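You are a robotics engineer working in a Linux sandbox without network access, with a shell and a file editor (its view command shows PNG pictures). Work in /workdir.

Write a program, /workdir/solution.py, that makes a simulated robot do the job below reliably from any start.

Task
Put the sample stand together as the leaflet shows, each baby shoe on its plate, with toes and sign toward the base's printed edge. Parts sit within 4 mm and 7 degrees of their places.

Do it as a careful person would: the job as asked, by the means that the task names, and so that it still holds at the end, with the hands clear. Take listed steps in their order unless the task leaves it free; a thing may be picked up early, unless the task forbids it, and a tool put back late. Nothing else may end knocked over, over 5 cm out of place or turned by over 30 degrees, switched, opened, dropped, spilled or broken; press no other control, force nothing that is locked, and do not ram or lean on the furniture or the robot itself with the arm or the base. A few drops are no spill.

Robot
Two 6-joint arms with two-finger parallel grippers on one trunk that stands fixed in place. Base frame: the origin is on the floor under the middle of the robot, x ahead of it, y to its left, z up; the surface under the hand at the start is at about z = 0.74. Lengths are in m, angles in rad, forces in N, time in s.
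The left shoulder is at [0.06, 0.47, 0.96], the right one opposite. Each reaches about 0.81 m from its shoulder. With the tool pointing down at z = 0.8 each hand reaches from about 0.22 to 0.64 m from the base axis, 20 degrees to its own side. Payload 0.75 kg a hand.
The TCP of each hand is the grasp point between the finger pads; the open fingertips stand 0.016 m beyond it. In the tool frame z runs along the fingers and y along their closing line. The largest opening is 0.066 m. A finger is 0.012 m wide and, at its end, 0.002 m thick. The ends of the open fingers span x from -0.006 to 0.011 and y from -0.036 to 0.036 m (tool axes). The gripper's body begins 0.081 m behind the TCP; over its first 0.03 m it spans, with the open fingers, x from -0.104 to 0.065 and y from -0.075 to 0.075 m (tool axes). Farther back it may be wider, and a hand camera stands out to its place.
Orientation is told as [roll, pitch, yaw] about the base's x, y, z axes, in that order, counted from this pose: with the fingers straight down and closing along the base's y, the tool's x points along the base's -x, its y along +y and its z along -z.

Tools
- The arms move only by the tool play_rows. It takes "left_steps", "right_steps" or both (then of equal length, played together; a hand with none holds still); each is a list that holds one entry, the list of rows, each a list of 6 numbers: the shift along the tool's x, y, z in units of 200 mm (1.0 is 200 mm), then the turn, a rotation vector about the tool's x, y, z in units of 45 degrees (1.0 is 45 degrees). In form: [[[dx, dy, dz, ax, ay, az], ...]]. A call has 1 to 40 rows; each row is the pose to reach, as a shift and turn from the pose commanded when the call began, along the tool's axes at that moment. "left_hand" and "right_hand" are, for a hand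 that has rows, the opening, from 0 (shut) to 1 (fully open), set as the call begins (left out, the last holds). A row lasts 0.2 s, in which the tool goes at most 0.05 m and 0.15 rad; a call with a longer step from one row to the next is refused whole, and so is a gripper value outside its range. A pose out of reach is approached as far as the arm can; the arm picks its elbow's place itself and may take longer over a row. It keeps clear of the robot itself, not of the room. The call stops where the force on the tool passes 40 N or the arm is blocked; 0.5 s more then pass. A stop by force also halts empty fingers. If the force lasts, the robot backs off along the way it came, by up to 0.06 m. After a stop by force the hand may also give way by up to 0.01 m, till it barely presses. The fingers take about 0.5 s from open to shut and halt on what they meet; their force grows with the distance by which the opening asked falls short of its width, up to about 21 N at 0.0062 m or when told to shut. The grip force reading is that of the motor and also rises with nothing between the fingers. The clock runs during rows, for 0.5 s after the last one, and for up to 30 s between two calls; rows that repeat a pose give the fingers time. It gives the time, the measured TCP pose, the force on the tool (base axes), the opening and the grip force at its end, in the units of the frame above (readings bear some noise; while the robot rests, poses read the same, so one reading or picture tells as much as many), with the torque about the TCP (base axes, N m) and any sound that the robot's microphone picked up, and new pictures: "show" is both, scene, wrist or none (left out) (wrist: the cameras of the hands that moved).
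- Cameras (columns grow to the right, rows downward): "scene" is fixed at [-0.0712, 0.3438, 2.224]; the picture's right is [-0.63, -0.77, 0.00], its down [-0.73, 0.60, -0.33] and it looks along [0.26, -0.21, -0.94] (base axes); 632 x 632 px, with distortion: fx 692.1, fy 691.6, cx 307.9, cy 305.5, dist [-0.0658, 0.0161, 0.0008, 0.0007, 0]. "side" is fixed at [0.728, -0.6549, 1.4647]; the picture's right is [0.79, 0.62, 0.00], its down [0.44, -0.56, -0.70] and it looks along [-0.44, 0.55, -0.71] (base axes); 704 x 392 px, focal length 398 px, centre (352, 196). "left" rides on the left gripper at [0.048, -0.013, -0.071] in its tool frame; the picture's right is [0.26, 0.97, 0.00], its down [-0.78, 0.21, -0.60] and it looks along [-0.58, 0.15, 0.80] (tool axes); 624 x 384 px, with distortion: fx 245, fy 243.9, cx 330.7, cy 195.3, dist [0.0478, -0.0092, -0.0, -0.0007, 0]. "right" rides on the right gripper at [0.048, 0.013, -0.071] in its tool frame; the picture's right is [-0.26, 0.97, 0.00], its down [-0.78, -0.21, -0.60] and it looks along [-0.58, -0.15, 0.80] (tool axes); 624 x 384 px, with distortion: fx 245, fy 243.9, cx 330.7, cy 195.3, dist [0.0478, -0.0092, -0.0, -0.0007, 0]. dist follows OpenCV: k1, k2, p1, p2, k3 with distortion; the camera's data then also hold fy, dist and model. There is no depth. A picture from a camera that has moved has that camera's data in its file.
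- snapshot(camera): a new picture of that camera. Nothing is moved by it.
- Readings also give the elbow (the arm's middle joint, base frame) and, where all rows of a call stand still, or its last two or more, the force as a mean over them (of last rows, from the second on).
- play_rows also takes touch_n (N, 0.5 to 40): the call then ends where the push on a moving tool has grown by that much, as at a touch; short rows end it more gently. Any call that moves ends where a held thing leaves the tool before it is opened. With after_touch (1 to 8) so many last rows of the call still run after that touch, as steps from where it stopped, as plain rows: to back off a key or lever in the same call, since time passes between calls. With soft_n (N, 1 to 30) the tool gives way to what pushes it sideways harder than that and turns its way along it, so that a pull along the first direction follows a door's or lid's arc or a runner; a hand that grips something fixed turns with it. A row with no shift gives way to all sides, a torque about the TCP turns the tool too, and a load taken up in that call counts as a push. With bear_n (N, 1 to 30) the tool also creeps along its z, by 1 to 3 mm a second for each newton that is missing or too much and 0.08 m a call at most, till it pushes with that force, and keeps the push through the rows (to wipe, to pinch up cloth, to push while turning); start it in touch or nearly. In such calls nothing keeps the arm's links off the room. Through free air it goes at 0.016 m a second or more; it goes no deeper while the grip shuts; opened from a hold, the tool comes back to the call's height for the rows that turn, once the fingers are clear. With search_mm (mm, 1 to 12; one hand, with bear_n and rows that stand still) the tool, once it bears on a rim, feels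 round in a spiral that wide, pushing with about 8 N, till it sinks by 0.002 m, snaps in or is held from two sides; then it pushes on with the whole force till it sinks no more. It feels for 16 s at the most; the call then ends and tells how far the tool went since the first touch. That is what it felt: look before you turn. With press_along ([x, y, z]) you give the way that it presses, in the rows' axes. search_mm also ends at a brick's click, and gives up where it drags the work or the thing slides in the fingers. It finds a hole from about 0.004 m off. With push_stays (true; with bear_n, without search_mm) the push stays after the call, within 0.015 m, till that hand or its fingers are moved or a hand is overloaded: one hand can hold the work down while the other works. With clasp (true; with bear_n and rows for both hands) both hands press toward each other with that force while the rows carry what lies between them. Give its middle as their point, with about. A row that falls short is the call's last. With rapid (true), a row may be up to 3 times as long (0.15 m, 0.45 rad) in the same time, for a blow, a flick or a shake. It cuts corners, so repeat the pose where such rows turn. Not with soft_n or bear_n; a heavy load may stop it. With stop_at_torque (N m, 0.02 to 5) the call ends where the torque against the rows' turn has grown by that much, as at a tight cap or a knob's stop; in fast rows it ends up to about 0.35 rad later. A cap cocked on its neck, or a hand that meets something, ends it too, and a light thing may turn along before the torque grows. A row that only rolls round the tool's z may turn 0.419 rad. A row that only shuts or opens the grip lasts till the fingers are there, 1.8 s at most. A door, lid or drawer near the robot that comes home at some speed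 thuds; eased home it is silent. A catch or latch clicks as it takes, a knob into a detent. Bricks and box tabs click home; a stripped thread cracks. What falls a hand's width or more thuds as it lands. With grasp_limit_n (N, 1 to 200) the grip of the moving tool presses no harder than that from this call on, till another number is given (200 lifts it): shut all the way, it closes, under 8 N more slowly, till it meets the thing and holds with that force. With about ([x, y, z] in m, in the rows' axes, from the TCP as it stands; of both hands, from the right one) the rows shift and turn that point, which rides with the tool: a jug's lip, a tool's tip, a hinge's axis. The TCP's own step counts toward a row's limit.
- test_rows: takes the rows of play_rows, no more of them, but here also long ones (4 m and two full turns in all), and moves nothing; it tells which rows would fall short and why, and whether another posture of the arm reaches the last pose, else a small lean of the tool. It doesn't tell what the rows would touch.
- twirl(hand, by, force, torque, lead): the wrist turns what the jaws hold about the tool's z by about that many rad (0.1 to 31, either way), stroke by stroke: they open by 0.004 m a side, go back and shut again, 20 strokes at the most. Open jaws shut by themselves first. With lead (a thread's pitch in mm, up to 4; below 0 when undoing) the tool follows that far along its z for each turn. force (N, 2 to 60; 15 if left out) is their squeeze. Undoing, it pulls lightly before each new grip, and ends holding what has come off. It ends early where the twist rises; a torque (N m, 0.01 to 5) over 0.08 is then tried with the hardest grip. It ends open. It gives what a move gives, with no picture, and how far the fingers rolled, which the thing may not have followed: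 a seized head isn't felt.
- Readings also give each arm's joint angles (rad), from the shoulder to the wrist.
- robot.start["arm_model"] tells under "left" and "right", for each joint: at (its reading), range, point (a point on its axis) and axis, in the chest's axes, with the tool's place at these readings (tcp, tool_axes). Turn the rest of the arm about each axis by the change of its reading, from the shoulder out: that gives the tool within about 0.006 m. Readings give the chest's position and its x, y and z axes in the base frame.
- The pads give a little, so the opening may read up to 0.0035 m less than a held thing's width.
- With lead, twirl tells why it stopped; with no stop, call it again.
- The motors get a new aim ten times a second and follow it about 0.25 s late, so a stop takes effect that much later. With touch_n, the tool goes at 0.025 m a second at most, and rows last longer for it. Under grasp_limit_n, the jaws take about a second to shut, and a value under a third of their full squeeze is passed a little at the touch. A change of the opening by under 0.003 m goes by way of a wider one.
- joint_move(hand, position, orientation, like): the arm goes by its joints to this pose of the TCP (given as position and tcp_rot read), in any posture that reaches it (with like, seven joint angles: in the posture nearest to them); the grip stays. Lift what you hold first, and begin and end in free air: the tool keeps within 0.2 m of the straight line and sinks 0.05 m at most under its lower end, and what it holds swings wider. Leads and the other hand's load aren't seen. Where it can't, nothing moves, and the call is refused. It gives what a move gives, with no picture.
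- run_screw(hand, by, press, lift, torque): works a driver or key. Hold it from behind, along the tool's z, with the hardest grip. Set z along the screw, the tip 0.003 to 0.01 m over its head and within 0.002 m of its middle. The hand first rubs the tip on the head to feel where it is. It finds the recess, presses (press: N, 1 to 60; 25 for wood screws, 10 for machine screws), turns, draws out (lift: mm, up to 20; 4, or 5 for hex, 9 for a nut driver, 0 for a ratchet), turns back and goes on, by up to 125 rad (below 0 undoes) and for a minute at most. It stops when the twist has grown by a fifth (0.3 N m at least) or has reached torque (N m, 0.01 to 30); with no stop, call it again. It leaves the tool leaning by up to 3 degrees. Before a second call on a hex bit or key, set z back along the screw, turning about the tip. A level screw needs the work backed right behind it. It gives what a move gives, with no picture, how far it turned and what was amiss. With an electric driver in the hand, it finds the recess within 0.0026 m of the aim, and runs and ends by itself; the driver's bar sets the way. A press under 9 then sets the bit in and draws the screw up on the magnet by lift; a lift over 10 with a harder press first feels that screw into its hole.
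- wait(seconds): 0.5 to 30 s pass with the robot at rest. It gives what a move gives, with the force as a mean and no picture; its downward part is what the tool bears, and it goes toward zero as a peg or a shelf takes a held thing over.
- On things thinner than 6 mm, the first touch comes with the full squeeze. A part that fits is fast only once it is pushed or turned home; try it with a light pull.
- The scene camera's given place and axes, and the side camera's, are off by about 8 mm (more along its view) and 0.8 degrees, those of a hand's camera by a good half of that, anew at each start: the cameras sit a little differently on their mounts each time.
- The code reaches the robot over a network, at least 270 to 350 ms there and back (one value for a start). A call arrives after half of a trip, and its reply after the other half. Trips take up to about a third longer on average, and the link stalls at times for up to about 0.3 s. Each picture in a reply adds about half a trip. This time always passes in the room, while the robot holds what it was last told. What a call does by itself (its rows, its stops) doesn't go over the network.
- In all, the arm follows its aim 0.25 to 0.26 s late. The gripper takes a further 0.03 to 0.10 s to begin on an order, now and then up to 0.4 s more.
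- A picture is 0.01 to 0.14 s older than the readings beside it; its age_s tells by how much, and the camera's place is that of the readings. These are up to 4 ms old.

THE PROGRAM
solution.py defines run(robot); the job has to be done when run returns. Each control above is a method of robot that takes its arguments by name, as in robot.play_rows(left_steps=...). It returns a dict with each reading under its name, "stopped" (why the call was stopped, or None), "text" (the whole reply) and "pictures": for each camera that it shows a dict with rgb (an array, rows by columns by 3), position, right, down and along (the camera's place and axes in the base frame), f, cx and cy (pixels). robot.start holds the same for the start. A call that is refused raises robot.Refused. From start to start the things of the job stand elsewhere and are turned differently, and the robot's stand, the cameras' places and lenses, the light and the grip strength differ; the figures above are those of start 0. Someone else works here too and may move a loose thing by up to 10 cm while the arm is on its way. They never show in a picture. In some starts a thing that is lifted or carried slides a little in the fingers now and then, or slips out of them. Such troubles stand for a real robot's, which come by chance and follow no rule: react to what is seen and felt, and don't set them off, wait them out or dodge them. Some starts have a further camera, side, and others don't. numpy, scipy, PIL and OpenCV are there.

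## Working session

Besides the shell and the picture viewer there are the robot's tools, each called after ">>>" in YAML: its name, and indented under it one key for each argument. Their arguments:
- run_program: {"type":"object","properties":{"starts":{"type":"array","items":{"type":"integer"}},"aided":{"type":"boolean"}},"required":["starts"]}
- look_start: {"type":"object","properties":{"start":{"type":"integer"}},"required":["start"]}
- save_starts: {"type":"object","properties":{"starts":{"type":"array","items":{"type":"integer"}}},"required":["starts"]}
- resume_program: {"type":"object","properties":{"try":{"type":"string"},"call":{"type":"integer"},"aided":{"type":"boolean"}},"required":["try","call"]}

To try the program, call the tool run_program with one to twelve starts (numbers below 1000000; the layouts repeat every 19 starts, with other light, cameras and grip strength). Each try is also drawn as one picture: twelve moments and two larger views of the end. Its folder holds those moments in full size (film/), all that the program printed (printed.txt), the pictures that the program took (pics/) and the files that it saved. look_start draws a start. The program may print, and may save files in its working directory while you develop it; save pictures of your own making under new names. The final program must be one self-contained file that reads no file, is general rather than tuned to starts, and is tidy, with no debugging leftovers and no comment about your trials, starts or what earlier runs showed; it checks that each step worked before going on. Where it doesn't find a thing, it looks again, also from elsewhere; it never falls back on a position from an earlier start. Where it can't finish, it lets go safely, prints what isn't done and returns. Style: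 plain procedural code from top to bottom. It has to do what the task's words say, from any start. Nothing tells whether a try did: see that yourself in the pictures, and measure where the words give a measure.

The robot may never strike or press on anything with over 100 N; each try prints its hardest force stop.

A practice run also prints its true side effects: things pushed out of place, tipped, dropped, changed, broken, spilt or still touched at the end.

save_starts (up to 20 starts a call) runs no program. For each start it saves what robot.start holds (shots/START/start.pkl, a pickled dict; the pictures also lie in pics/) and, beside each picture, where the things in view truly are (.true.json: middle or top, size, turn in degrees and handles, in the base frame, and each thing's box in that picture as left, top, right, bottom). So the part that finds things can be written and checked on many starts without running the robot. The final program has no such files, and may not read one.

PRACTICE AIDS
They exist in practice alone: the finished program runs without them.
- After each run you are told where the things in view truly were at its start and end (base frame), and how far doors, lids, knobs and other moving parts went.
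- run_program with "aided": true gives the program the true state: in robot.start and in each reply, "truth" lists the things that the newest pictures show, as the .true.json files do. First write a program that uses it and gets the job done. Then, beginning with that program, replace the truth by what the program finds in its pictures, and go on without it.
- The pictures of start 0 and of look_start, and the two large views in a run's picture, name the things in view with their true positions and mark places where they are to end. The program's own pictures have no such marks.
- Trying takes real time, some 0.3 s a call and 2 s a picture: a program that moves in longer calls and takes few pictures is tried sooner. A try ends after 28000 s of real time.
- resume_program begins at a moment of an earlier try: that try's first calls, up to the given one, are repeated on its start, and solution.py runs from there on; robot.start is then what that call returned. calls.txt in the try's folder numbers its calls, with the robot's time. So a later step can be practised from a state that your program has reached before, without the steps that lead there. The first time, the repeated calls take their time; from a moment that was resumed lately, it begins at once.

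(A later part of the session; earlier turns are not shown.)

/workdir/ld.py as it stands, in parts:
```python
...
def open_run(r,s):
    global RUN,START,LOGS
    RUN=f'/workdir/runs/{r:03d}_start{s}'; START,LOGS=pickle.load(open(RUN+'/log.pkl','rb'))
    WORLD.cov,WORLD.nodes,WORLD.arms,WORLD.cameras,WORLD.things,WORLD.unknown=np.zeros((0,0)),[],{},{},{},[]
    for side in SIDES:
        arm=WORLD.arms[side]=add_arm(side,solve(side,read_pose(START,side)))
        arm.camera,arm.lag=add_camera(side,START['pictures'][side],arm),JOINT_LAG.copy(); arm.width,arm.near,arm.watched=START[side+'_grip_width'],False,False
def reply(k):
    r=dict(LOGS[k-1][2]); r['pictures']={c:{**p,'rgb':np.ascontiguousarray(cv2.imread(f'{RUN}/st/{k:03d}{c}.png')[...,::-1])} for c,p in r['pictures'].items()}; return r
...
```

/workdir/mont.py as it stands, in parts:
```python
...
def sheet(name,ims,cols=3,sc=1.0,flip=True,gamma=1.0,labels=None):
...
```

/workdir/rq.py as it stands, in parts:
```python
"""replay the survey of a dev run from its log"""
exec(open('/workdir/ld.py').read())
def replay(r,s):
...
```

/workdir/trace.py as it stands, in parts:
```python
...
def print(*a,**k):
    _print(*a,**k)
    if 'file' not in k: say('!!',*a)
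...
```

```bash
cd /workdir && cat src/d_vision.py
```

```text
# ---------------------------------------------------------------- pictures

COARSE, GAMMA = 4, 2.2
# The robot's pedestal: with a margin to keep clear of, and as it hides things from the hands' cameras.
PEDESTAL = np.array([[(-0.4, -0.64, TABLE), (0.21, 0.64, 0.86)]])
SCREEN = make_shape("dark", [box((-0.4, 0.178), 1.28, (TABLE, 0.843))], step=1), np.eye(4)


def add_camera(name, picture, arm):
    axes, _, back = np.linalg.svd(np.c_[picture["right"], picture["down"], picture["along"]])
    place = pose(axes @ back, picture["position"])
    if arm:
        camera = add_node(name, arm, inverse(where(arm)) @ place, spread(0.009, (0.005, 0.005, 0.008)))
    else:
        camera = add_node(name, None, place, spread(0.012, (0.007, 0.007, 0.015)))
    camera.focal = np.array([picture["f"], picture.get("fy", picture["f"])])
    camera.centre = np.array([picture["cx"], picture["cy"]])
    camera.bend = np.array(picture.get("dist", np.zeros(5)), float)
    camera.size = np.array(picture["rgb"].shape[1::-1])
    camera.white = np.percentile(picture["rgb"].reshape(-1, 3), 80, axis=0)
    grid = np.stack(np.meshgrid(*[np.arange(0, n, COARSE) + (COARSE - 1) / 2 for n in camera.size]), -1)
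    flat = cv2.undistortPoints(((grid - camera.centre) / camera.focal).reshape(-1, 1, 2), np.eye(3), camera.bend)
    camera.rays, camera.grid = unit(np.c_[flat[:, 0], np.ones(len(flat))]), grid.shape[:2]
    WORLD.cameras[name] = camera
    return camera


def project(camera, points):
    depth = np.maximum(points[..., 2], 1e-4)
    x, y = points[..., 0] / depth, points[..., 1] / depth
    k1, k2, p1, p2, k3 = camera.bend
    r2 = np.minimum(x * x + y * y, 3.0)
    gain = 1 + r2 * (k1 + r2 * (k2 + r2 * k3))
    bent = [x * gain + 2 * p1 * x * y + p2 * (r2 + 2 * x * x), y * gain + p1 * (r2 + 2 * y * y) + 2 * p2 * x * y]
    return np.clip(np.stack(bent, -1), -9, 9) * camera.focal + camera.centre


def in_frame(camera, points, border=3):
    pixels = project(camera, points)
    return (points[..., 2] > 0.02) & (pixels > border).all(-1) & (pixels < camera.size - 1 - border).all(-1)


def sample(image, pixels):
    pixels = pixels.astype(np.float32)
    return cv2.remap(image, pixels[..., 0], pixels[..., 1], cv2.INTER_LINEAR, borderMode=cv2.BORDER_REPLICATE)


def enter_solid(planes, eye, rays, grow=0.0):
    """How far along each ray a convex solid begins; infinite where it is missed."""
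    closing = rays @ planes[:, :3].T
    reach = (grow - planes[:, :3] @ eye - planes[:, 3]) / np.where(np.abs(closing) < 1e-12, 1e-12, closing)
    enter, leave = np.where(closing < 0, reach, -9).max(-1), np.where(closing >= 0, reach, 9).min(-1)
    return np.where((enter < leave) & (leave > 0), enter, np.inf)


def enter_boxes(boxes, eye, rays, grow=0.0):
    ends = (boxes + [[-grow], [grow]] - eye)[:, :, None] / np.where(np.abs(rays) < 1e-12, 1e-12, rays)
    enter, leave = ends.min(1).max(-1), ends.max(1).min(-1)
    return np.where((enter < leave) & (leave > 0), enter, np.inf).min(0)


def enter_things(blockers, eye, rays):
    """How far along each ray the first of these shapes begins; they are given with their frames."""
    depth = np.full(len(rays), np.inf)
    for shape, frame in blockers:
        start, ways = apply(inverse(frame), eye[None])[0], rays @ frame[:3, :3]
        near = np.flatnonzero(enter_boxes(shape.boxes, start, ways, 0.002) < 9)
        for planes in shape.planes if len(near) else ():
            depth[near] = np.minimum(depth[near], enter_solid(planes, start, ways[near], 0.0008 + shape.slack))
    return depth


def enter_fingers(camera_in_hand, width, rays, grow):
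    frames = [shift(y=-width / 2) @ np.diag([1, side, 1, 1]) @ camera_in_hand for side in (1, -1)]
    return np.min([enter_solid(planes, frame[:3, 3], rays @ frame[:3, :3].T, grow)
                   for frame in frames for planes in FINGER.planes], 0)


def enter_balls(centres, radii, eye, rays):
    along = rays @ (centres - eye).T
    inside = radii**2 - np.sum((centres - eye) ** 2, 1) + along**2
    return np.where((along > 0) & (inside > 0), along - np.sqrt(np.abs(inside)), np.inf).min(-1)


def arm_balls(side, q):
    """Centres and radii of balls that cover an arm behind its fingers."""
    frames = links(side, q)
    shoulder, elbow, wrist, tcp = [frames[j][..., :3, 3] for j in (1, 2, 3, 6)]
    centres = [shoulder + (elbow - shoulder) * t for t in np.linspace(0, 1, 6)]
    centres += [elbow + (wrist - elbow) * t for t in np.linspace(0.15, 1, 7)]
    centres += [tcp + frames[6][..., :3, :3] @ p for p in np.array(
        [(0, 0, -0.15), (0, 0.04, -0.105), (0, -0.04, -0.105), (-0.07, 0, -0.115), (0.045, 0, -0.09)])]
    return np.stack(centres, -2), np.array([0.065] * 6 + [0.05] * 7 + [0.045, 0.04, 0.04, 0.045, 0.03])


def make_view(camera, picture):
    """A picture with what is needed to use it later: where the robot shows in it, and how far away."""
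    eye = where(camera)
    rays = camera.rays @ eye[:3, :3].T
    depth = np.full(len(rays), 9.0) if camera.parent else np.minimum(enter_boxes(PEDESTAL, eye[:3, 3], rays, 0.005), 9)
    for arm in WORLD.arms.values():
        own = camera.parent is arm
        fingers = enter_fingers(relative(camera, arm), arm.width, camera.rays, 0.0007 if own else 0.004)
        depth = np.minimum(depth, fingers)
        if not own:
            depth = np.minimum(depth, enter_balls(*arm_balls(arm.side, true_joints(arm)), eye[:3, 3], rays))
    depth = depth.reshape(camera.grid).astype(np.float32)
    hidden = cv2.dilate((depth < 9).astype(np.float32), np.ones((2, 2)), anchor=(0, 0))
    return Bag(camera=camera, rgb=picture["rgb"], q=camera.parent.q if camera.parent else None, eye=eye,
               hidden=cv2.resize(hidden, None, fx=COARSE, fy=COARSE), depth=cv2.erode(depth, np.ones((5, 5))))


def covered(view, pixels, distance):
    """From 0 to 1: whether the robot hides what lies at these pixels, so far from the camera."""
    return sample(view.hidden, pixels) * (sample(view.depth, (pixels - (COARSE - 1) / 2) / COARSE) < distance)


def view_pose(view):
    arm = view.camera.parent
    if arm is None or np.all(view.q == arm.q):
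        return where(view.camera)
    return forward(arm.side, view.q + arm.error[:6]) @ view.camera.local


def smooth(view):
    """The picture in linear light, where a blurred edge is steepest at its true place."""
    if getattr(WORLD, "smoothed", (None,))[0] is not view:
        WORLD.smoothed = view, cv2.GaussianBlur(view.rgb.astype(np.float32) ** GAMMA, (0, 0), 0.7)
    return WORLD.smoothed[1]


def likeness(rgb, camera, colour):
    """From 0 to 1: how well these pixels fit a colour, given by name or by its index for each."""
    ranges = RANGES[HUES.index(colour) if isinstance(colour, str) else colour]
    level = np.log((rgb + 8) / (camera.white.astype(np.float32) + 8))
    out = 1
    for k, value in enumerate((level[..., 0] - level[..., 1], level[..., 2] - level[..., 1], level[..., 1])):
        out = out * np.clip(1 - np.maximum(ranges[..., k, 0] - value, value - ranges[..., k, 1]) / COLOUR_FADE[k], 0, 1)
    return out


# ---------------------------------------------------------------- fitting outlines

FINE = 0.5
# A glossy face that is seen at less than this angle mirrors the room, and so doesn't show.
MIRRORS = {"black": 0.11, "wood": 0.07}
# The share of its outline that has to lie on edges of its colour for a thing to count as seen.
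NEEDED_SUPPORT = {"white": 0.25, "paper": 0.15, "wood": 0.4, "plate": 0.3, "black": 0.35, "slate": 0.3,
                  "sign": 0.3, "yellow": 0.33, "pink": 0.33, "blue": 0.33}


def pixel_lines(camera, placed, points, directions, outward):
    """Edge points in a picture: pixel, outward normal, and how a twist moves them along it."""
    pixels = project(camera, apply(placed, points))
    slope = np.stack([project(camera, apply(placed, points + axis * 1e-5)) - pixels for axis in (X, Y, Z)], -1) / 1e-5
    along = (slope @ directions[..., None])[..., 0]
    normals = unit(np.c_[along[:, 1], -along[:, 0]])
    normals *= np.where(np.sum((slope @ outward[..., None])[..., 0] * normals, 1) < 0, -1, 1)[:, None]
    pull = (normals[:, None] @ slope)[:, 0]
    return Bag(pixels=pixels, normals=normals, pull=np.c_[np.cross(points, pull), pull],
               scale=np.linalg.norm(pull, axis=1), distance=np.linalg.norm(apply(placed, points), axis=1))


def first_hit(shape, eye, rays):
    """How far along each ray a shape begins, and its colour there; -1 where it is missed."""
    if shape.mesh is None:
        depth = np.min([enter_solid(planes, eye, rays) for planes in shape.planes], 0)
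        return depth, np.where(depth < 9, HUES.index(shape.colour), -1)
    corners = shape.mesh[0] - eye
    walls = np.cross(np.roll(corners, -1, 1), corners)
    volume = np.sum(walls[:, 0] * corners[:, 2], 1)
    a, b, c = [rays.astype(np.float32) @ walls[volume > 0, k].T.astype(np.float32) for k in range(3)]
    depth = np.where((a > 0) & (b > 0) & (c > 0), volume[volume > 0] / (np.abs(a + b + c) + 1e-15), np.inf)
    return depth.min(1), np.where(depth.min(1) < 9, shape.mesh[1][volume > 0][depth.argmin(1)], -1)


def outline(view, shape, placed, blockers):
    """The edges of a shape that should show, at a pose in the camera; None if hardly any do."""
    edges, eye = shape.edges, inverse(placed)[:3, 3]
    facing = np.array([np.sum(edges[:, k:k + 3] * unit(eye - edges[:, :3]), 1) for k in (6, 9)])
    left, right = facing > MIRRORS.get(shape.colour, 0)
    index = np.flatnonzero((left != right) | (left & (edges[:, 12] > 0)))
    index = index[in_frame(view.camera, apply(placed, edges[index, :3]))]
    if len(index) < 6:
        return None
    points, directions = edges[index, :3], edges[index, 3:6]
    sides, left, right = shape.sides[index], left[index], right[index]
    by_left, rays = left & ~(right & (sides[:, 1] < sides[:, 0])), points - eye
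    outward = unit(np.cross(rays, directions)) * np.where(by_left, 1, -1)[:, None]
    hues, beyond = np.where(by_left[:, None], sides, sides[:, ::-1]).T
    depth, behind = first_hit(shape, eye, rays + outward * 0.0004 * (left != right)[:, None])
    outer = (hues != np.where(left == right, beyond, behind)) | ((left != right) & (facing[:, index].min(0) > 0))
    keep = (depth > 0.995) & (outer | (edges[index, 12] > 0)) & (np.abs(np.sum(unit(rays) * directions, 1)) < 0.96)
    keep &= covered(view, project(view.camera, apply(placed, points))[None], np.linalg.norm(rays, axis=1))[0] < 0.01
    keep[keep] = enter_things(blockers, 0 * Z, apply(placed, points[keep])) > 1
    if keep.sum() < 6:
        return None
    lines = pixel_lines(view.camera, placed, points[keep], directions[keep], outward[keep])
    lines.outer, lines.hues, lines.polar, lines.slack = outer[keep], hues[keep], -(shape.colour == "white"), shape.slack
    gaps = np.linalg.norm(lines.pixels[:, None] - lines.pixels, axis=2)
    # A post is told by its ends, which are only a small part of its outline.
    ends = (shape.high[2] > 3 * shape.high[0] + 0.02) & (np.abs(directions[keep, 2]) < 0.5) & (shape.mesh is None)
    lines.weight = np.where(ends, 2.5, 1) / np.exp(-(gaps / 3) ** 2).sum(1)
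    return lines


def edge_profiles(view, lines, reach):
    """Along each line's normal: the strength of the edge, and how much it looks like the thing's."""
    steps = np.arange(-reach - 4, reach + 4.01, FINE)
    pixels = lines.pixels[:, None] + lines.normals[:, None] * steps[:, None]
    beside = lines.normals[:, None, ::-1] * (1.2, -1.2)
    light = sum(sample(smooth(view), pixels + k * beside) for k in (-1, 0, 1)) / 3
    rgb = light ** (1 / GAMMA)
    level = rgb[:, 8:-8].mean(2, keepdims=True) * 0.5 + 0.25 * view.camera.white.mean()
    change = (rgb[:, 10:-6] - rgb[:, 6:-10]) / level
    slope = np.linalg.norm(light[:, 10:-6] - light[:, 6:-10], axis=2)
    if lines.polar:
        strength = np.maximum(lines.polar * change.mean(2), 0)
    else:
        strength = np.sqrt((change**2).mean(2) + 3 * change.var(2))
    hidden = cv2.dilate(covered(view, pixels, lines.distance[:, None]), np.ones((1, 5)))[:, 8:-8] > 0.3
    hidden |= ((pixels < 1) | (pixels > view.camera.size - 2)).any(2)[:, 8:-8]
    strength[hidden] = 0
    like = likeness(rgb, view.camera, lines.hues[:, None])
    contrast = np.clip(like[:, 3:-13] - 0.7 * like[:, 13:-3], 0, 1)
    peak = strength / (cv2.dilate(strength, np.ones((1, 7))) + 1e-6)
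    worth = np.where(lines.outer[:, None], 0.3 + 0.7 * contrast, 0.3)
    return (strength, slope), np.where(hidden, 0.12, worth * peak**2 * strength**2 / (strength**2 + 0.06**2))


def search_twist(lines, score, mean, cov):
    """The twist, near mean, that lays the most lines on edges: random trials that close in."""
    middle, rows = score.shape[1] // 2, np.arange(len(score))
    prior, root, centre = np.linalg.inv(cov), np.linalg.cholesky(cov) * 1.3, mean
    for _ in range(9):
        trials = centre + RANDOM.standard_normal((500, 6)) @ root.T
        trials[0] = centre
        moved = trials @ lines.pull.T
        blur = max(0.6, 0.3 * np.sqrt(moved.var(0).mean())) / FINE
        widened = cv2.dilate(score, np.ones((1, 2 * int(blur * 0.7) + 1)))
        soft = cv2.GaussianBlur(widened, (int(blur * 2.5) * 2 + 1, 1), blur * 0.7)
        index = np.clip(np.rint(moved / FINE).astype(int) + middle, 0, score.shape[1] - 1)
        total = soft[rows, index] @ lines.weight - 0.15 * np.sum((trials - mean) @ prior * (trials - mean), 1)
        best = trials[np.argsort(-total)[:30]]
        centre = best[:10].mean(0)
        root = np.linalg.cholesky(np.cov(best.T) + 0.1 * root @ root.T)
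    return centre


def nearest_edges(edges, score, expected, gate):
    """For each line: the offset of the best edge near the expected one, and its score."""
    strength, slope = edges
    steps = (np.arange(score.shape[1]) - score.shape[1] // 2) * FINE
    peaks = (strength >= cv2.dilate(strength, np.ones((1, 5)))) & (strength > 0.025)
    peaks[:, :2] = peaks[:, -2:] = False
    worth = np.where(peaks, score, 0) * np.exp(-0.5 * ((steps - expected[:, None]) / gate[:, None]) ** 2)
    rows, best = np.arange(len(score))[:, None], worth.argmax(1)[:, None]
    around = np.clip(best + np.arange(-4, 5), 0, len(steps) - 1)
    mass = np.maximum(slope[rows, around] - 0.6 * slope[rows, around[:, 2:7]].max(1, keepdims=True), 1e-9)
    mass *= np.array([0.3, 1, 1, 1, 1, 1, 1, 1, 0.3])
    offset = np.sum(mass * steps[around], 1) / mass.sum(1)
    return offset, worth[rows, best][:, 0] * (strength[rows, around[:, 2:7]].min(1) > 0)


def fit_lines(view, lines_at, cov):
    """Fit edges to a picture. lines_at(twist) gives them; cov is the doubt about that twist."""
    twist, prior = np.zeros(6), np.linalg.inv(cov)
    for stage in range(4):
        lines = lines_at(twist)
        if lines is None:
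            return None
        wide = np.sqrt(np.sum(lines.pull @ cov * lines.pull, 1)).mean()
        reach = int(np.clip(3 * wide / (1, 5, 20, 40)[stage], 4, 60))
        edges, score = edge_profiles(view, lines, reach)
        step = np.zeros(6)
        if stage == 0 and wide > 0.7:
            twist = search_twist(lines, score, twist, cov)
            continue
        noise = np.hypot(0.3, lines.slack * lines.scale)
        # A last unknown takes up edges that all look a little too far out or in.
        pull = np.c_[lines.pull, noise * lines.outer]
        for gate in (3.0, 2.5, 2.0) if stage == 1 else (2.0, 2.0):
            offset, worth = nearest_edges(edges, score, lines.pull @ step[:6], gate * noise + 0.3)
            miss = (offset - pull[:, :len(step)] @ step) / noise
            weight = lines.weight * np.minimum(worth * 2.5, 1) / (1 + (miss / 2) ** 2) / noise**2 * 0.4
            total = pull.T @ (pull * weight[:, None]) + np.diag(np.r_[np.zeros(6), 1.5])
            total[:6, :6] += prior
            step = np.linalg.solve(total, pull.T @ (weight * offset) - np.r_[prior @ twist, 0])
        twist = to_twist(from_twist(twist) @ from_twist(step))
    full = np.where(lines.outer, 1, 0.3) * lines.weight
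    # The support counts edges of the right colour; the firmness counts edges of any colour.
    firmness = np.average(np.minimum(worth * np.where(lines.outer, 2.5, 4), 1),
                          weights=np.where(lines.outer, 1, 0.6) * lines.weight)
    return Bag(twist=twist, cov=np.linalg.inv(total)[:6, :6], size=full.sum(),
               support=worth @ lines.weight / full.sum(), firmness=firmness, surprise=twist @ prior @ twist)


def blockers_of(*left_out):
    return [SCREEN] + [(t.shape, where(t)) for t in WORLD.things.values() if t.known and t not in left_out]


def take_in(h, cov, fit):
    """Kalman update from a fit that began with the doubt cov."""
    gain = np.linalg.solve(cov, h @ WORLD.cov).T
    correct(gain @ fit.twist)
    WORLD.cov = WORLD.cov - gain @ (cov - fit.cov) @ gain.T
    WORLD.cov = (WORLD.cov + WORLD.cov.T) / 2


def track(view, thing):
    """Measure a thing in a view. True if it is there, False if not, None if the view can't tell."""
    camera = view.camera
    h, placed = sensitivity(thing, camera), relative(thing, camera)
    cov = h @ WORLD.cov @ h.T + np.diag(spread(0.002, thing.shape.slack) ** 2)
    blockers = [(shape, inverse(where(camera)) @ frame) for shape, frame in blockers_of(thing)]
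    fit = fit_lines(view, lambda twist: outline(view, thing.shape, placed @ from_twist(twist), blockers), cov)
    thing.fit = fit
    if fit is None or fit.size < 8:
        return None
    if fit.support < NEEDED_SUPPORT[thing.shape.colour] or fit.surprise > 45:
        return False if fit.size > 16 else None
    take_in(h, cov, fit)
    return True


def finger_lines(camera, width, twist):
    points, directions, outward = [], [], []
    for (a, b, out), count in zip(FINGER_EDGES, (14, 16, 4)):
        for side in ((1, 1, 1), (1, -1, 1)):
            points += list((np.linspace(a, b, count) + width / 2 * Y) * side)
            directions += [unit(np.subtract(b, a)) * side] * count
            outward += [out * side] * count
    placed = inverse(camera.local) @ from_twist(twist)
    keep = in_frame(camera, apply(placed, np.array(points)))
    lines = pixel_lines(camera, placed, *[np.array(a)[keep] for a in (points, directions, outward)])
    lines.outer, lines.hues, lines.weight = keep[keep], np.full(keep.sum(), HUES.index("dark")), np.ones(keep.sum())
    lines.polar, lines.slack = 1, 0.00005
    return lines


def track_fingers(arm, picture):
    """Measure the empty fingers: that tells how the camera sits on the hand."""
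    camera = arm.camera
    nothing = np.zeros((2, 2), np.float32)
    view = Bag(camera=camera, rgb=picture["rgb"], hidden=nothing, depth=nothing)
    h = sensitivity(arm, camera)
    cov = h @ WORLD.cov @ h.T + np.diag(spread(0.002, 0.0002) ** 2)
    fit = fit_lines(view, lambda twist: finger_lines(camera, arm.width, twist), cov)
    if fit.support > 0.35:
        take_in(h, cov, fit)
    return fit.support > 0.35


def guess_white(views):
    """Till the base is found, take the brightest parts of each camera's pictures as its white."""
    for camera in {view.camera for view in views}:
        pixels = np.vstack([view.rgb[::3, ::3].reshape(-1, 3) for view in views if view.camera is camera]).astype(float)
        camera.white = np.median(pixels[pixels.sum(1) >= np.percentile(pixels.sum(1), 90)], 0)


def balance_white(view, base):
    """Take the base's top as the camera's white."""
    grid = np.array([(x, y, BASE_TOP) for x in np.linspace(-0.135, 0.135, 14) for y in np.linspace(-0.05, 0.09, 8)])
    points = apply(inverse(view_pose(view)) @ where(base), grid)
    pixels = project(view.camera, points[in_frame(view.camera, points)])[None]
    if pixels.shape[1] > 40:
        rgb = sample(view.rgb, pixels)[0][sample(view.hidden, pixels)[0] < 0.01]
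        if len(rgb) > 40:
            view.camera.whites = getattr(view.camera, "whites", []) + [np.median(rgb, 0)]
            view.camera.white = np.median(view.camera.whites, 0)
```

```bash
cd /workdir && cat > z2.py <<'EOF'
exec(open('/workdir/ld.py').read())
open_run(31,405)
ims=[];lab=[]
for k in (9,10,11,12,13,14,18,19,24,25,28,29,30,31,32,33,34,35):
    r=reply(k)
    for c,p in r['pictures'].items():
        ims.append(p['rgb']); lab.append(f'{k} {c}')
sheet('z2',ims,3,.8,labels=lab)
print([ (k+1,list(r['pictures'])) for k,(n,a,r) in enumerate(LOGS[:37]) if r['pictures']])
EOF
python3 z2.py
```

```text
[(3, ['left']), (4, ['left']), (7, ['right']), (8, ['right']), (9, ['left']), (10, ['left']), (11, ['left']), (12, ['left']), (13, ['left']), (15, ['right']), (16, ['right']), (17, ['right']), (18, ['right']), (19, ['right']), (21, ['left']), (22, ['left']), (24, ['right']), (25, ['right']), (27, ['scene']), (28, ['left']), (29, ['left']), (30, ['left']), (31, ['left']), (32, ['left']), (33, ['left']), (34, ['left']), (35, ['left']), (36, ['left']), (37, ['left'])]
```

View /workdir/v/z2.png

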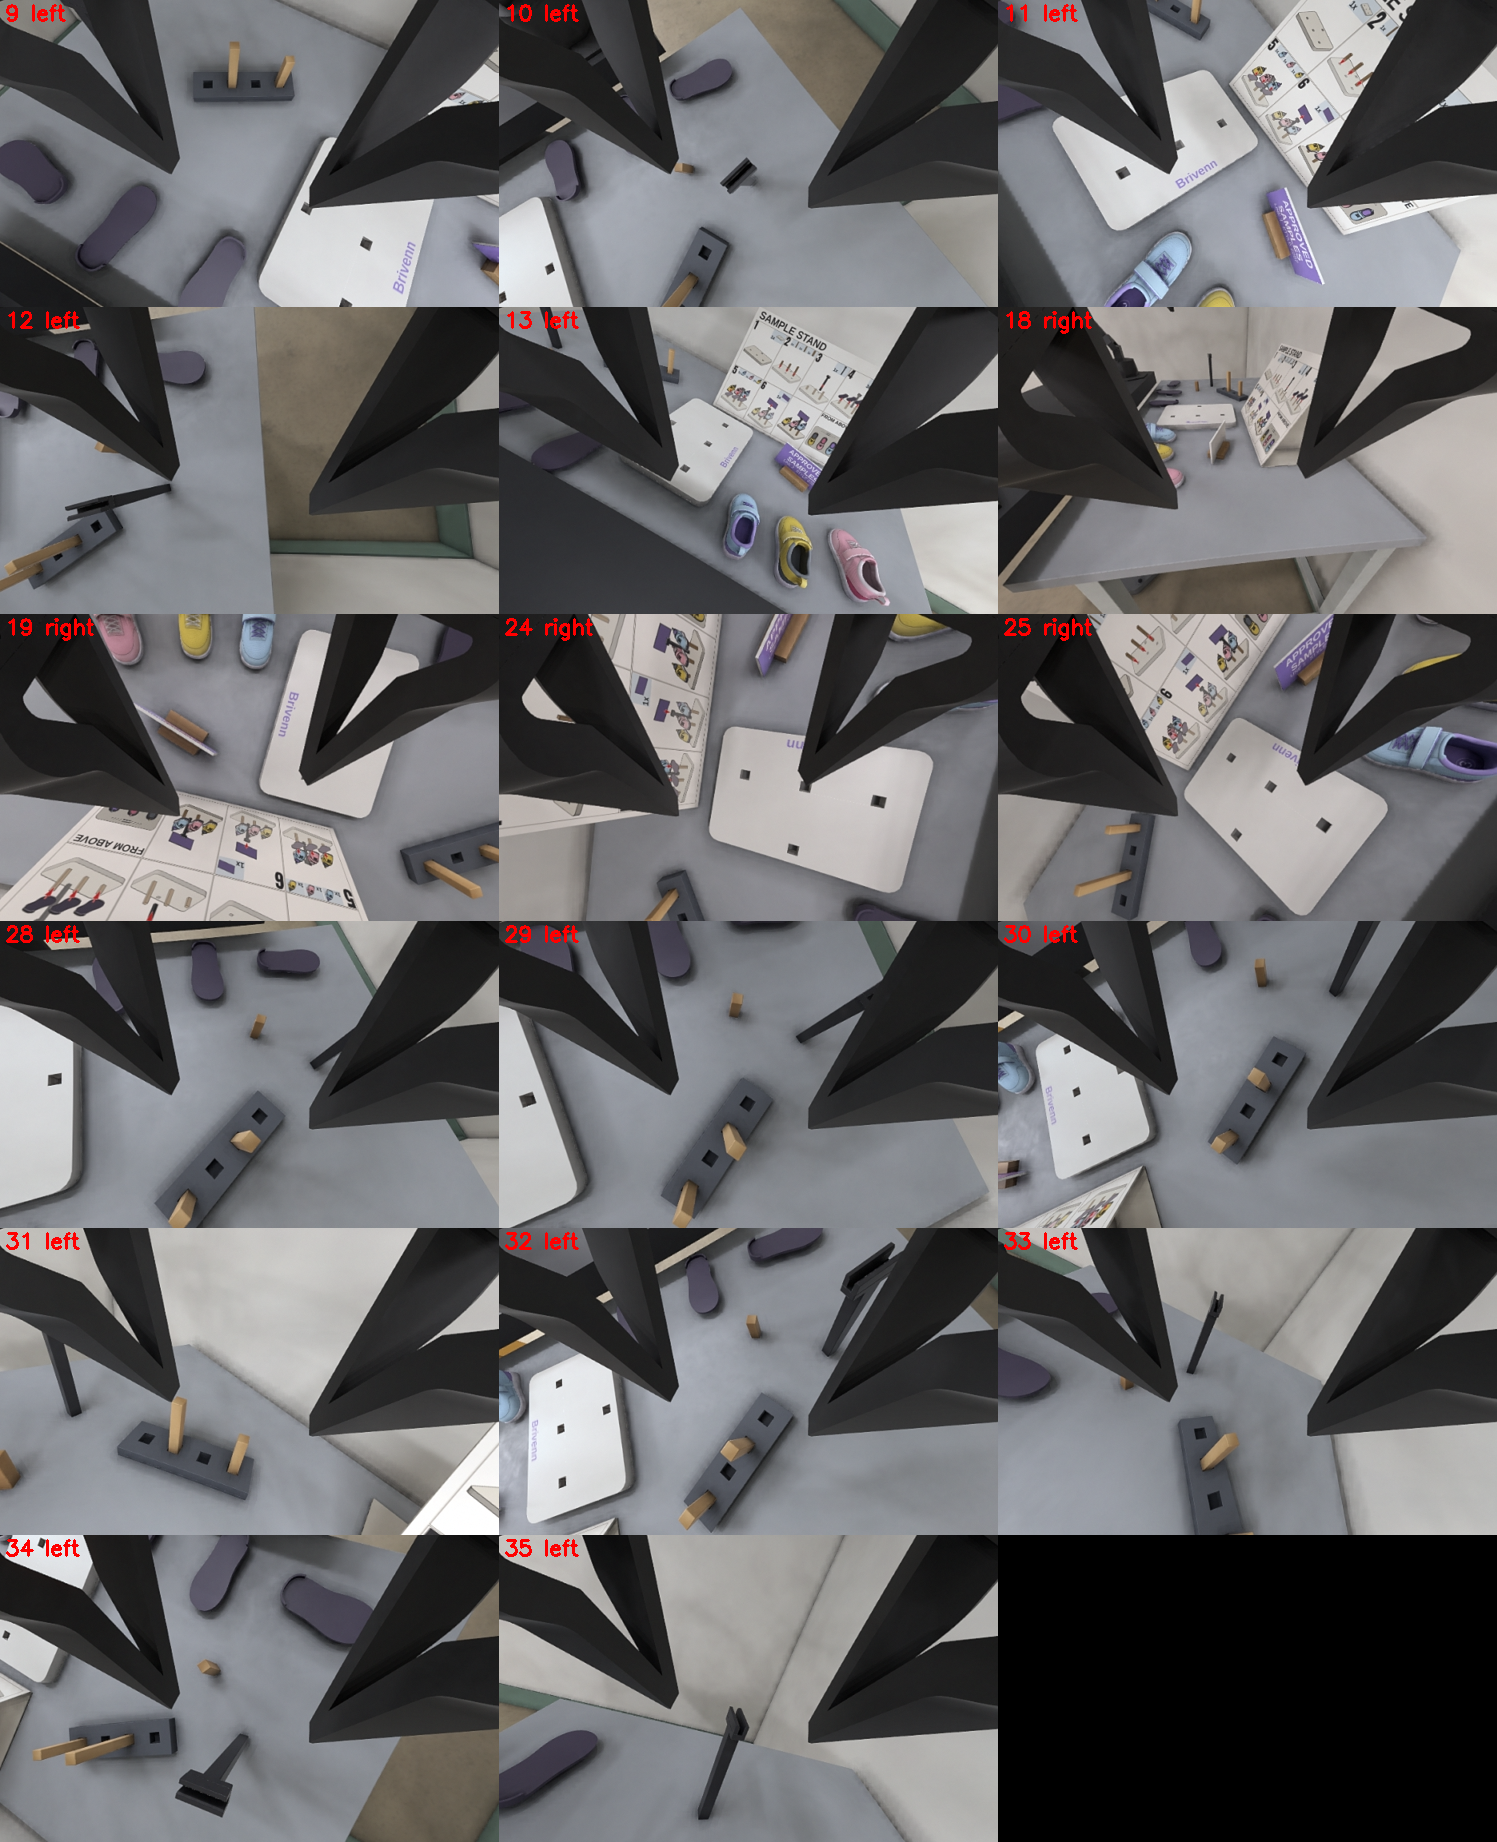

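```bash
cd /workdir && cat src/j_act.py
```

```text
# ---------------------------------------------------------------- taking hold and letting go

SLIDE = spread((0.004, 0.08, 0.004), (0.005, 0.0002, 0.005))


def confirm(arm, thing, reply=None):
    """Look at a thing that the hand is about to go near; it may have been moved, or misjudged from afar."""
    views = look(arm, reply, skip=thing)
    spins = (-3, -2, -1, 1, 2, 3, 4) if thing.kind == "sign post" else (-1, 1, 2) if thing.kind in POST_LENGTH else ()
    guesses = thing.local @ turn(Z, np.pi / 8 * np.array(spins))
    if not track_afresh(views, thing, guesses, spread((0.01, 0.01, 0.12), (0.005, 0.005, 0.002)), loyalty=0.06):
        thing.lost = True
        raise Trouble(f"the {thing.name} isn't seen where it was")


def pinch_in(part):
    """The pose, in a held part, of the spot between the finger pads."""
    return inverse(part.local) @ shift(*PINCH)


def in_fingers(arm, grip):
    return arm.width > grip.width - (0.007 if grip.width > 0.01 else 0.003)


def check_hold(arm, part, reply=None):
    """Look with a part in hand, and take in whether it has slid in the fingers."""
    if not in_fingers(arm, part.grip):
        raise Trouble(f"the {part.name} is no longer in the {arm.name}")
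    views = look(arm, reply, skip=part)
    sunk = pose(position=np.outer((0.008, 0.016, -0.008), -where(arm)[2, :3])) @ part.local
    if not track_afresh(views, part, sunk, SLIDE, pinch_in(part), loyalty=0.04):
        part.misses += 1
        if part.misses == 3:
            part.lost = True
            raise Trouble(f"the {part.name} isn't seen in the {arm.name}")


def take_hold(arm, part, grip):
    """Come at a part, looking again on the way, and shut the fingers on it."""
    goal = lambda back: backed_off(where(part) @ grip.hand, back)
    planned = where(part)

    def as_planned(reply):
        confirm(arm, part, reply)
        distance, angle = apart(planned, where(part))
        return distance < 0.015 and angle < 0.12

    if not as_planned(travel(arm, goal(grip.back + 0.01), grip.opening, show="wrist", rest=3)):
        return False
    if not as_planned(glide(arm, [goal(grip.back)], show="wrist")):
        return False
    arm.near = True
    look(arm, glide(arm, [goal(0.018)], show="wrist"))
    if part.seen is False and not as_planned(None):
        back_away(arm, grip.back)
        return False
    settle(arm, goal(0.018), PINCH, 0.002, 2)
    settle(arm, goal(0), PINCH, 0.0008, 3)
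    set_fingers(arm, 0)
    leeway = 0.012 if grip.rough else 0.004 if grip.width > 0.02 else 0.0015
    if not in_fingers(arm, grip) or arm.width > grip.width + leeway:
        part.lost = not holder_of(part)
        raise Trouble(f"the {arm.name} has missed the {part.name}")
    attach(part, arm)
    part.grip, part.placed, part.misses = grip, False, 0
    # The fingers bring the part to their middle and, unless the grip is rough, turn it square.
    pinch, slant = pinch_in(part), np.abs(to_twist(inverse(grip.hand) @ grip.held)).max()
    loosen(part, spread((0.03 + slant, 0.01, 0.04 + slant), (0.0003, 0.003, 0.0003)), pinch)
    if not grip.rough:
        held = grip.held @ shift(*PINCH)
        miss = to_twist(inverse(held) @ pinch)
        sigmas = np.multiply((0.012, 0.012, 0.0005), 3 if "shoe" in part.kind else 1)
        measure((adjoint(inverse(pinch)) @ sensitivity(part, arm))[[0, 2, 4]], miss[[0, 2, 4]], sigmas)
    return True


def pick(arm, part, grip):
    make_way(arm)
    if take_hold(arm, part, grip):
        up = where(part)[:3, 2] if part.kind == "sign" else Z
        reply = glide(arm, [shift(*up * LIFT) @ where(arm)], 0.004, show="wrist")
        arm.near = False
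        if grip.rough:
            pinch = pinch_in(part)
            turned = [part.local @ pose(position=pinch[:3, 3]) @ turn(Z, spin) @ pose(position=-pinch[:3, 3])
                      for spin in np.radians((0, -15, 15, -30, 30))]
            track_afresh(look(arm, reply, skip=part), part, turned, spread((0.06, 0.04, 0.1), 0.001), pinch)
        check_hold(arm, part, reply)


def back_away(arm, distance):
    """Draw the hand back along its fingers, or else straight up."""
    hand = where(arm)
    ways = [backed_off(hand, distance), shift(z=distance) @ hand, shift(z=0.02) @ backed_off(hand, 0.02)]
    rooms = [joint_room(solve(arm.side, straight(hand, way, 0.01))).min() for way in ways]
    reply = glide(arm, [ways[np.argmax(np.minimum(rooms, -0.03))]], 0.007, show="wrist")
    arm.near = False
    return reply


def let_go(arm, part, support):
    """Open the fingers and draw back; the part now rests on the support (None is the table)."""
    attach(part, support)
    loosen(part, spread(0.025, (0.0008, 0.0008, 0.002)))
    set_fingers(arm, part.grip.opening)
    return back_away(arm, part.grip.back)


def carry(arm, part, place):
    """Bring the part in hand to a pose."""
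    make_way(arm)
    check_hold(arm, part, travel(arm, place @ inverse(part.local), show="wrist", rest=3))


def put(arm, part, place):
    """Stand a part on the table, to take it up again with a better grip."""
    part.puts += 1
    carry(arm, part, shift(z=LIFT) @ place)
    arm.near = True
    check_hold(arm, part, glide(arm, [shift(z=0.008) @ place @ inverse(part.local)], show="wrist"))
    glide(arm, [shift(z=0.005) @ place @ inverse(part.local)])
    glide(arm, [shift(z=-0.002) @ place @ inverse(part.local)], 0.001, free=False)
    reply = let_go(arm, part, None)
    believe(part, None, place, spread((0.002, 0.002, 9), (9, 9, 0.0003)))
    confirm(arm, part, reply)


def pass_over(giver, part, place, grip):
    """Hold the part out for the other hand, and let go once that has it."""
    carry(giver, part, place)
    taker, first = other_arm(giver), part.grip
    loosen(part, spread(0.004, 0.0005))
    if take_hold(taker, part, grip):
        set_fingers(giver, first.opening)
        back_away(giver, first.back)
        taker.near = False
        park(giver)
        loosen(part, SLIDE / 4, pinch_in(part))
        check_hold(taker, part)


# ---------------------------------------------------------------- setting parts in


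def entry_of(name):
    """How a part goes in: tilted, it dips a corner short of the opening and slides on till it catches.

    A post rocks in its hole and goes along with the slide, so the slide has to outrun it.
    """
    diagonals, depth = [(1, 1), (-1, -1), (1, -1), (-1, 1)], BASE_TOP - HOLE_FLOOR
    rock = lambda length: (HOLE - POST) / depth * (length - depth / 2)
    if name in HOLES:
        return Bag(depth=depth, tilt=0.14, dip=0.0016, ways=diagonals, short=0.0016, past=0.0012)
    if name in PLATE_POSTS:
        past = rock(POST_LENGTH[PLATE_POSTS[name]]) + 0.0015
        return Bag(depth=SOCKET_DEPTH, tilt=-0.14, dip=0.0028, ways=diagonals, short=0.0022, past=past)
    return Bag(depth=SIGN_POST_TOP - SLOT_FLOOR, tilt=0.2, dip=0.001, ways=[(0, 1), (0, -1)], short=0.0015,
               past=rock(SIGN_POST_TOP) + 0.001)


def sight_host(arm, part, host, reply):
    check_hold(arm, part, reply)
    for thing in (WORLD.things["base"], host):
        if thing.seen is False and thing.misses > 1 and not host.seen:
            thing.lost = True
            raise Trouble(f"the {thing.name} isn't seen where it was")


def nearest_symmetry(part):
    host, seat = seat_of(part.name)
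    return min(symmetries(part.kind), key=lambda symmetry: apart(seat @ symmetry, relative(part, host))[1])


def offset_from_seat(part):
    """The twist from the nearest of a part's proper poses to its pose, in the axes of its seat."""
    host, seat = seat_of(part.name)
    return to_twist(inverse(seat) @ relative(part, host) @ inverse(nearest_symmetry(part)))


def is_seated(part):
    """What sits in a hole or socket can't be off sideways, so there the pictures get more leeway."""
    off = offset_from_seat(part)
    sideways = 0.003 if part.name in SHOE_PLATES or part.name == "sign" else 0.006
    return np.hypot(*off[3:5]) < sideways and abs(off[5]) < 0.0035 and np.linalg.norm(off[:3]) < 0.1


def take_as_upright(part):
    """A post rights itself in its hole, and the plate with it; both may stay turned a little."""
    base, seat = seat_of(part.name)
    spin = turn(Z, np.clip(offset_from_seat(part)[2], -0.09, 0.09) * (part.kind not in POST_LENGTH))
    relocate(part, base, seat @ spin @ nearest_symmetry(part), spread((0.005, 0.005, 0.02), 0.0003))


def accept(part):
    """Note whether a part that is out of hand sits in its place."""
    host, part.placed = seat_of(part.name)[0], is_seated(part)
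    if part.placed and host.kind == "base":
        take_as_upright(part)
    elif part.placed:
        attach(part, host)
    return part.placed


def beside_slot(arm, sign, post):
    """Whether the sign has come down beside its post, which has given way."""
    leans = post.local @ shift(z=0.01) @ turn(X, (-0.042, 0.042)) @ shift(z=-0.01)
    track_afresh(look(arm, skip=post), post, leans, spread(0.005, 0.0002), loyalty=0.1)
    off = offset_from_seat(sign)
    take_as_upright(post)
    return abs(off[4]) > 0.005 or off[5] < -0.003


def insert(arm, part, symmetry):
    """Work the part in hand into its hole, socket or slot, and push it home."""
    (host, seat), entry = seat_of(part.name), entry_of(part.name)
    mouth = lambda: where(host) @ seat @ shift(z=entry.depth)
    foot = lambda: (inverse(mouth()) @ where(part) @ inverse(symmetry))[:3, 3]
    foot_in_hand = lambda: (part.local @ inverse(symmetry))[:3, 3]

    def hand_at(way, along, z, tilt=1.0, spin=0.0):
        lean = turn(unit(np.cross(Z, (*way, 0))), entry.tilt * tilt) @ turn(Z, spin)
        return mouth() @ shift(*np.multiply(way, along), z) @ lean @ symmetry @ inverse(part.local)

    def feel_for_opening(way, short, past):
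        """Touch down; then slide with hardly any weight, since friction would hold the part, and press."""
        glide(arm, [hand_at(way, short, -0.0015)], 0.001, free=False)
        sunk, along = max(foot()[2] - 0.0012, -0.002), np.full(2, past + 0.0008)
        for spin in (0, 0.03, -0.03):
            glide(arm, [hand_at(way, along, foot()[2] - 0.0006, spin=spin)], 0.0007, free=False)
            glide(arm, [hand_at(way, past - 0.0007, -0.004, spin=spin)], 0.001, free=False)
            if foot()[2] < min(sunk, -0.0007):
                return True
            if np.max(foot()[:2] * way) > past + 0.001:
                break
            along = along + np.clip(0.7 * (past - foot()[:2] * way), 0, 0.002)
        return False

    def push_home(way):
        """Go down till the part stops; True if that is at about the right depth."""
        for _ in range(9):
            was = foot()[2]
            lower = np.clip(-entry.depth - 0.0025, was - 0.006, was - 0.003)
            glide(arm, [hand_at(way, 0, lower, 0)], 0.002, free=False)
            if foot()[2] > was - 0.001:
                return foot()[2] < 0.005 - entry.depth
        return False

    for attempt in range(4):
        q = solve(arm.side, np.array([hand_at(way, 0, 0) for way in entry.ways]))
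        gaps = clearance(*robot_balls(arm.side, q, arm.width), obstacles())
        ease = np.minimum(joint_room(q) / 0.15, 1) + np.minimum(gaps / 0.012, 1) + np.minimum(bend_of(q) / 0.6, 1)
        ease[(attempt + part.troubles) % len(q)] += 0.3
        way, wider = entry.ways[ease.argmax()], 0.0004 * attempt
        short, past, over = -entry.short - wider, entry.past + wider, entry.dip + 0.003
        sight_host(arm, part, host, glide(arm, [hand_at(way, short, over + 0.006)], show="wrist"))
        arm.near = True
        sight_host(arm, part, host, glide(arm, [hand_at(way, short, over)], show="wrist"))
        settle(arm, hand_at(way, short, over), foot_in_hand(), 0.0005)
        if feel_for_opening(way, short, past):
            glide(arm, [hand_at(way, past / 3, -0.006, 0.3), hand_at(way, 0, -0.0075, 0)], 0.0015, free=False)
            if part.kind == "sign":
                check_hold(arm, part)
                settle(arm, hand_at(way, 0, -0.009, 0), foot_in_hand(), 0.0007, 3, free=False)
            home = push_home(way)
            if part.kind == "plate":
                check_hold(arm, part)
                home = foot()[2] < 0.003 - entry.depth or push_home(way)
            if home and not (part.kind == "sign" and beside_slot(arm, part, host)):
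                return
        rise(arm, over + 0.004 - foot()[2], 0.003)
    raise Trouble(f"the {part.name} doesn't go in")


def lower_shoe(arm, shoe):
    """Set the shoe down on its plate, again if it is seen to have come down off its spot."""
    plate, seat = seat_of(shoe.name)
    hand_at = lambda z: where(plate) @ seat @ shift(z=z) @ inverse(shoe.local)
    sight_host(arm, shoe, plate, glide(arm, [hand_at(0.025)], show="wrist"))
    arm.near = True
    for _ in range(3):
        sight_host(arm, shoe, plate, glide(arm, [hand_at(0.01)], 0.005, show="wrist"))
        settle(arm, hand_at(0.009), shoe.local[:3, 3], 0.0006)
        check_hold(arm, shoe, glide(arm, [hand_at(-0.0012)], 0.0015, free=False, show="wrist"))
        off = offset_from_seat(shoe)
        if np.hypot(*off[3:5]) < 0.0016 and off[5] < 0.0025:
            break


def draw_base_near(arm, post):
    """Where a seat is out of reach, slide the base a little, once, by the post that is still in hand.

    The arm gives way, and the post leans, by about a centimetre each before the base slides.
    """
    base, move = WORLD.things["base"], None if WORLD.base_drawn else base_move(arm, post)
    if move is None:
        return
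    make_way(arm)
    goal, hand, held, WORLD.base_drawn = move @ where(base), relative(arm, base), post.local, True
    for _ in range(3):
        rest, start = (goal - where(base))[:2, 3], where(arm)
        if rest @ unit(move[:2, 3]) < 0.005:
            break
        reply = glide(arm, [shift(*rest + 0.01 * unit(rest)) @ start], 0.002, free=False, show="wrist")
        base.local = shift(*(where(arm) - start)[:2, 3]) @ base.local
        loosen(base, spread((0, 0, 0.05), (0.006, 0.006, 0)), shift(*HOLES[post.name]))
        loosen(post, SLIDE, pinch_in(post))
        confirm(arm, base, reply)
    settle(arm, where(base) @ hand, PINCH, 0.0015, 3, free=False)
    relocate(post, arm, held, spread(0.03, 0.002))


def set_in(arm, part, index):
    """Carry a part to its seat, set it in, let go and check."""
    (host, seat), symmetry = seat_of(part.name), symmetries(part.kind)[index]
    carry(arm, part, shift(z=HOVER) @ where(host) @ seat @ symmetry)
    watch(arm, part, shift(z=0.015) @ where(host) @ seat @ symmetry, WORLD.things.get(PLATE_POSTS.get(part.name), host))
    sight_host(arm, part, host, None)
    if part.name in SHOE_PLATES:
        lower_shoe(arm, part)
    else:
        insert(arm, part, symmetry)
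    if part.name == "medium post":
        draw_base_near(arm, part)
    look(arm, let_go(arm, part, host))
    if not part.seen:
        look_over(arm, part, 1, (0.12, 0.22))
    if not part.seen:
        confirm(arm, part)
    if not accept(part):
        raise Trouble(f"the {part.name} isn't in its place")


# ---------------------------------------------------------------- the job


def held_part():
    return next((thing for thing in WORLD.things.values() if holder_of(thing)), None)


def not_done():
    return [name for names in STEPS for name in names if name not in WORLD.things or not WORLD.things[name].placed]


def recover():
    """After a trouble: note if the part has left the fingers, and get the hands into free air."""
    for arm in WORLD.arms.values():
        if not arm.in_step:
            get_in_step(arm)
        part = held_part()
        if part and part.parent is arm and not in_fingers(arm, part.grip):
            attach(part, None)
            part.known, part.lost = False, True
        try:
            if load_of(arm) is not None:
                if arm.near:
                    rise(arm, 0.03, 0.004)
            else:
                if arm.near or arm.width < 0.028:
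                    set_fingers(arm, np.clip(arm.width + 0.02, 0.036, OPENING))
                if arm.near:
                    back_away(arm, 0.06)
        except Trouble as trouble:
            print(trouble)
            if not arm.in_step:
                get_in_step(arm)
        arm.near = False


def find_lost():
    """Search for whatever has fallen or isn't seen where it was; if that is on the stand, for the base first."""
    things = list(WORLD.things.values())
    WORLD.things["base"].lost |= any(thing.lost and thing.placed for thing in things)
    for thing in things:
        loose = thing.known and thing.parent is None and thing.kind not in ("leaflet", "block")
        if loose and thing.misses > 3 or thing.lost and not holder_of(thing) and thing.troubles < MOST_TROUBLES:
            if thing.parent:
                attach(thing, None)
                thing.known = thing.placed = False
            if not find_again(thing):
                print(f"the {thing.name} isn't found")
                thing.troubles += 4
            elif thing.name in not_done():
                accept(thing)
            thing.lost, thing.misses = not thing.known, 0


def take_stock():
    """Find all things; if that fails, begin again with new pictures."""
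    for _ in range(3):
        try:
            return find_everything()
        except Trouble as trouble:
            print(trouble)
            recover()
    raise Defeat("the parts can't all be found")


def choose_step():
    """The part to work on, in the leaflet's order, and what to do with it. A part whose turn it isn't is put down."""
    todo, part = [[name for name in names if name in not_done()] for names in STEPS], held_part()
    names = next(filter(None, todo))
    if part is None:
        return easiest(names)
    if part.troubles >= MOST_TROUBLES:
        raise Defeat(f"the {part.name} won't come to its place")
    return part, next_step(part, goals_of(part.name)) if part.name in names and not part.lost else way_down(part)


def assemble():
    """Take step after step till every part is in its place."""
    for _ in range(100):
        part = step = None
        try:
            find_lost()
            if not not_done():
                return
            part, step = choose_step()
            if step.what == "pick":
                pick(step.arm, part, step.grip)
            elif step.what == "put":
                put(step.arm, part, step.place)
            elif step.what == "pass":
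                pass_over(step.arm, part, step.place, step.grip)
            elif step.what == "seat":
                set_in(step.arm, part, step.index)
            else:
                raise Trouble(f"no way is seen to go on with the {part.name}")
        except Trouble as trouble:
            print(trouble)
            recover()
            if part:
                part.troubles += 1
                if step.what in ("pick", "seat") and not any(thing.lost for thing in WORLD.things.values()):
                    part.failures.append((step.what, step.arm.side, (step if step.what == "pick" else part).grip.hand))
    raise Defeat("too many steps have failed")


def check_stand():
    """Look the stand over with both hands, and mark the shoes and the sign if they are out of place."""
    parts = [WORLD.things[name] for name in (*SHOE_PLATES, "sign")]
    points, views, seen = np.vstack([edge_points(part, 25) for part in parts]), [], set()
    for part in parts:
        loosen(part, spread(0.01, 0.001))
    for arm in WORLD.arms.values():
        make_way(arm)
        for _ in range(2):
            views += look_at(arm, points, (0.2, 0.3), views, subjects=parts)
            seen |= {part for part in parts if part.seen}
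    for part in parts:
        if part not in seen and part.misses:
            arm = nearest_arms(middle(part))[0]
            make_way(arm)
            part.lost = not track_afresh(look_over(arm, part, 1, (0.14, 0.24)), part, [part.local], spread(0.06, 0.005))
        part.placed = not part.lost and is_seated(part)


def clear_hands():
    """Put down what is still held, and draw the arms back."""
    recover()
    if part := held_part():
        put(part.parent, part, way_down(part).place)
    make_way(WORLD.arms["left"])
    park(WORLD.arms["left"])


def run(robot):
    try:
        get_ready(robot)
        WORLD.grips = {kind: make_grips(kind) for kind in (*HOLES, "plate", *SHOE_PLATES, "sign")}
        take_stock()
        for _ in range(3):
            assemble()
            check_stand()
            if not not_done():
                break
    except (Trouble, Defeat, robot.Refused) as reason:
        print(f"stopped: {reason}")
    try:
        clear_hands()
    except (Trouble, robot.Refused) as reason:
        print(f"the hands may not be clear: {reason}")
    print("not in place: " + ", ".join(not_done()) if not_done() else "the stand is put together")
```

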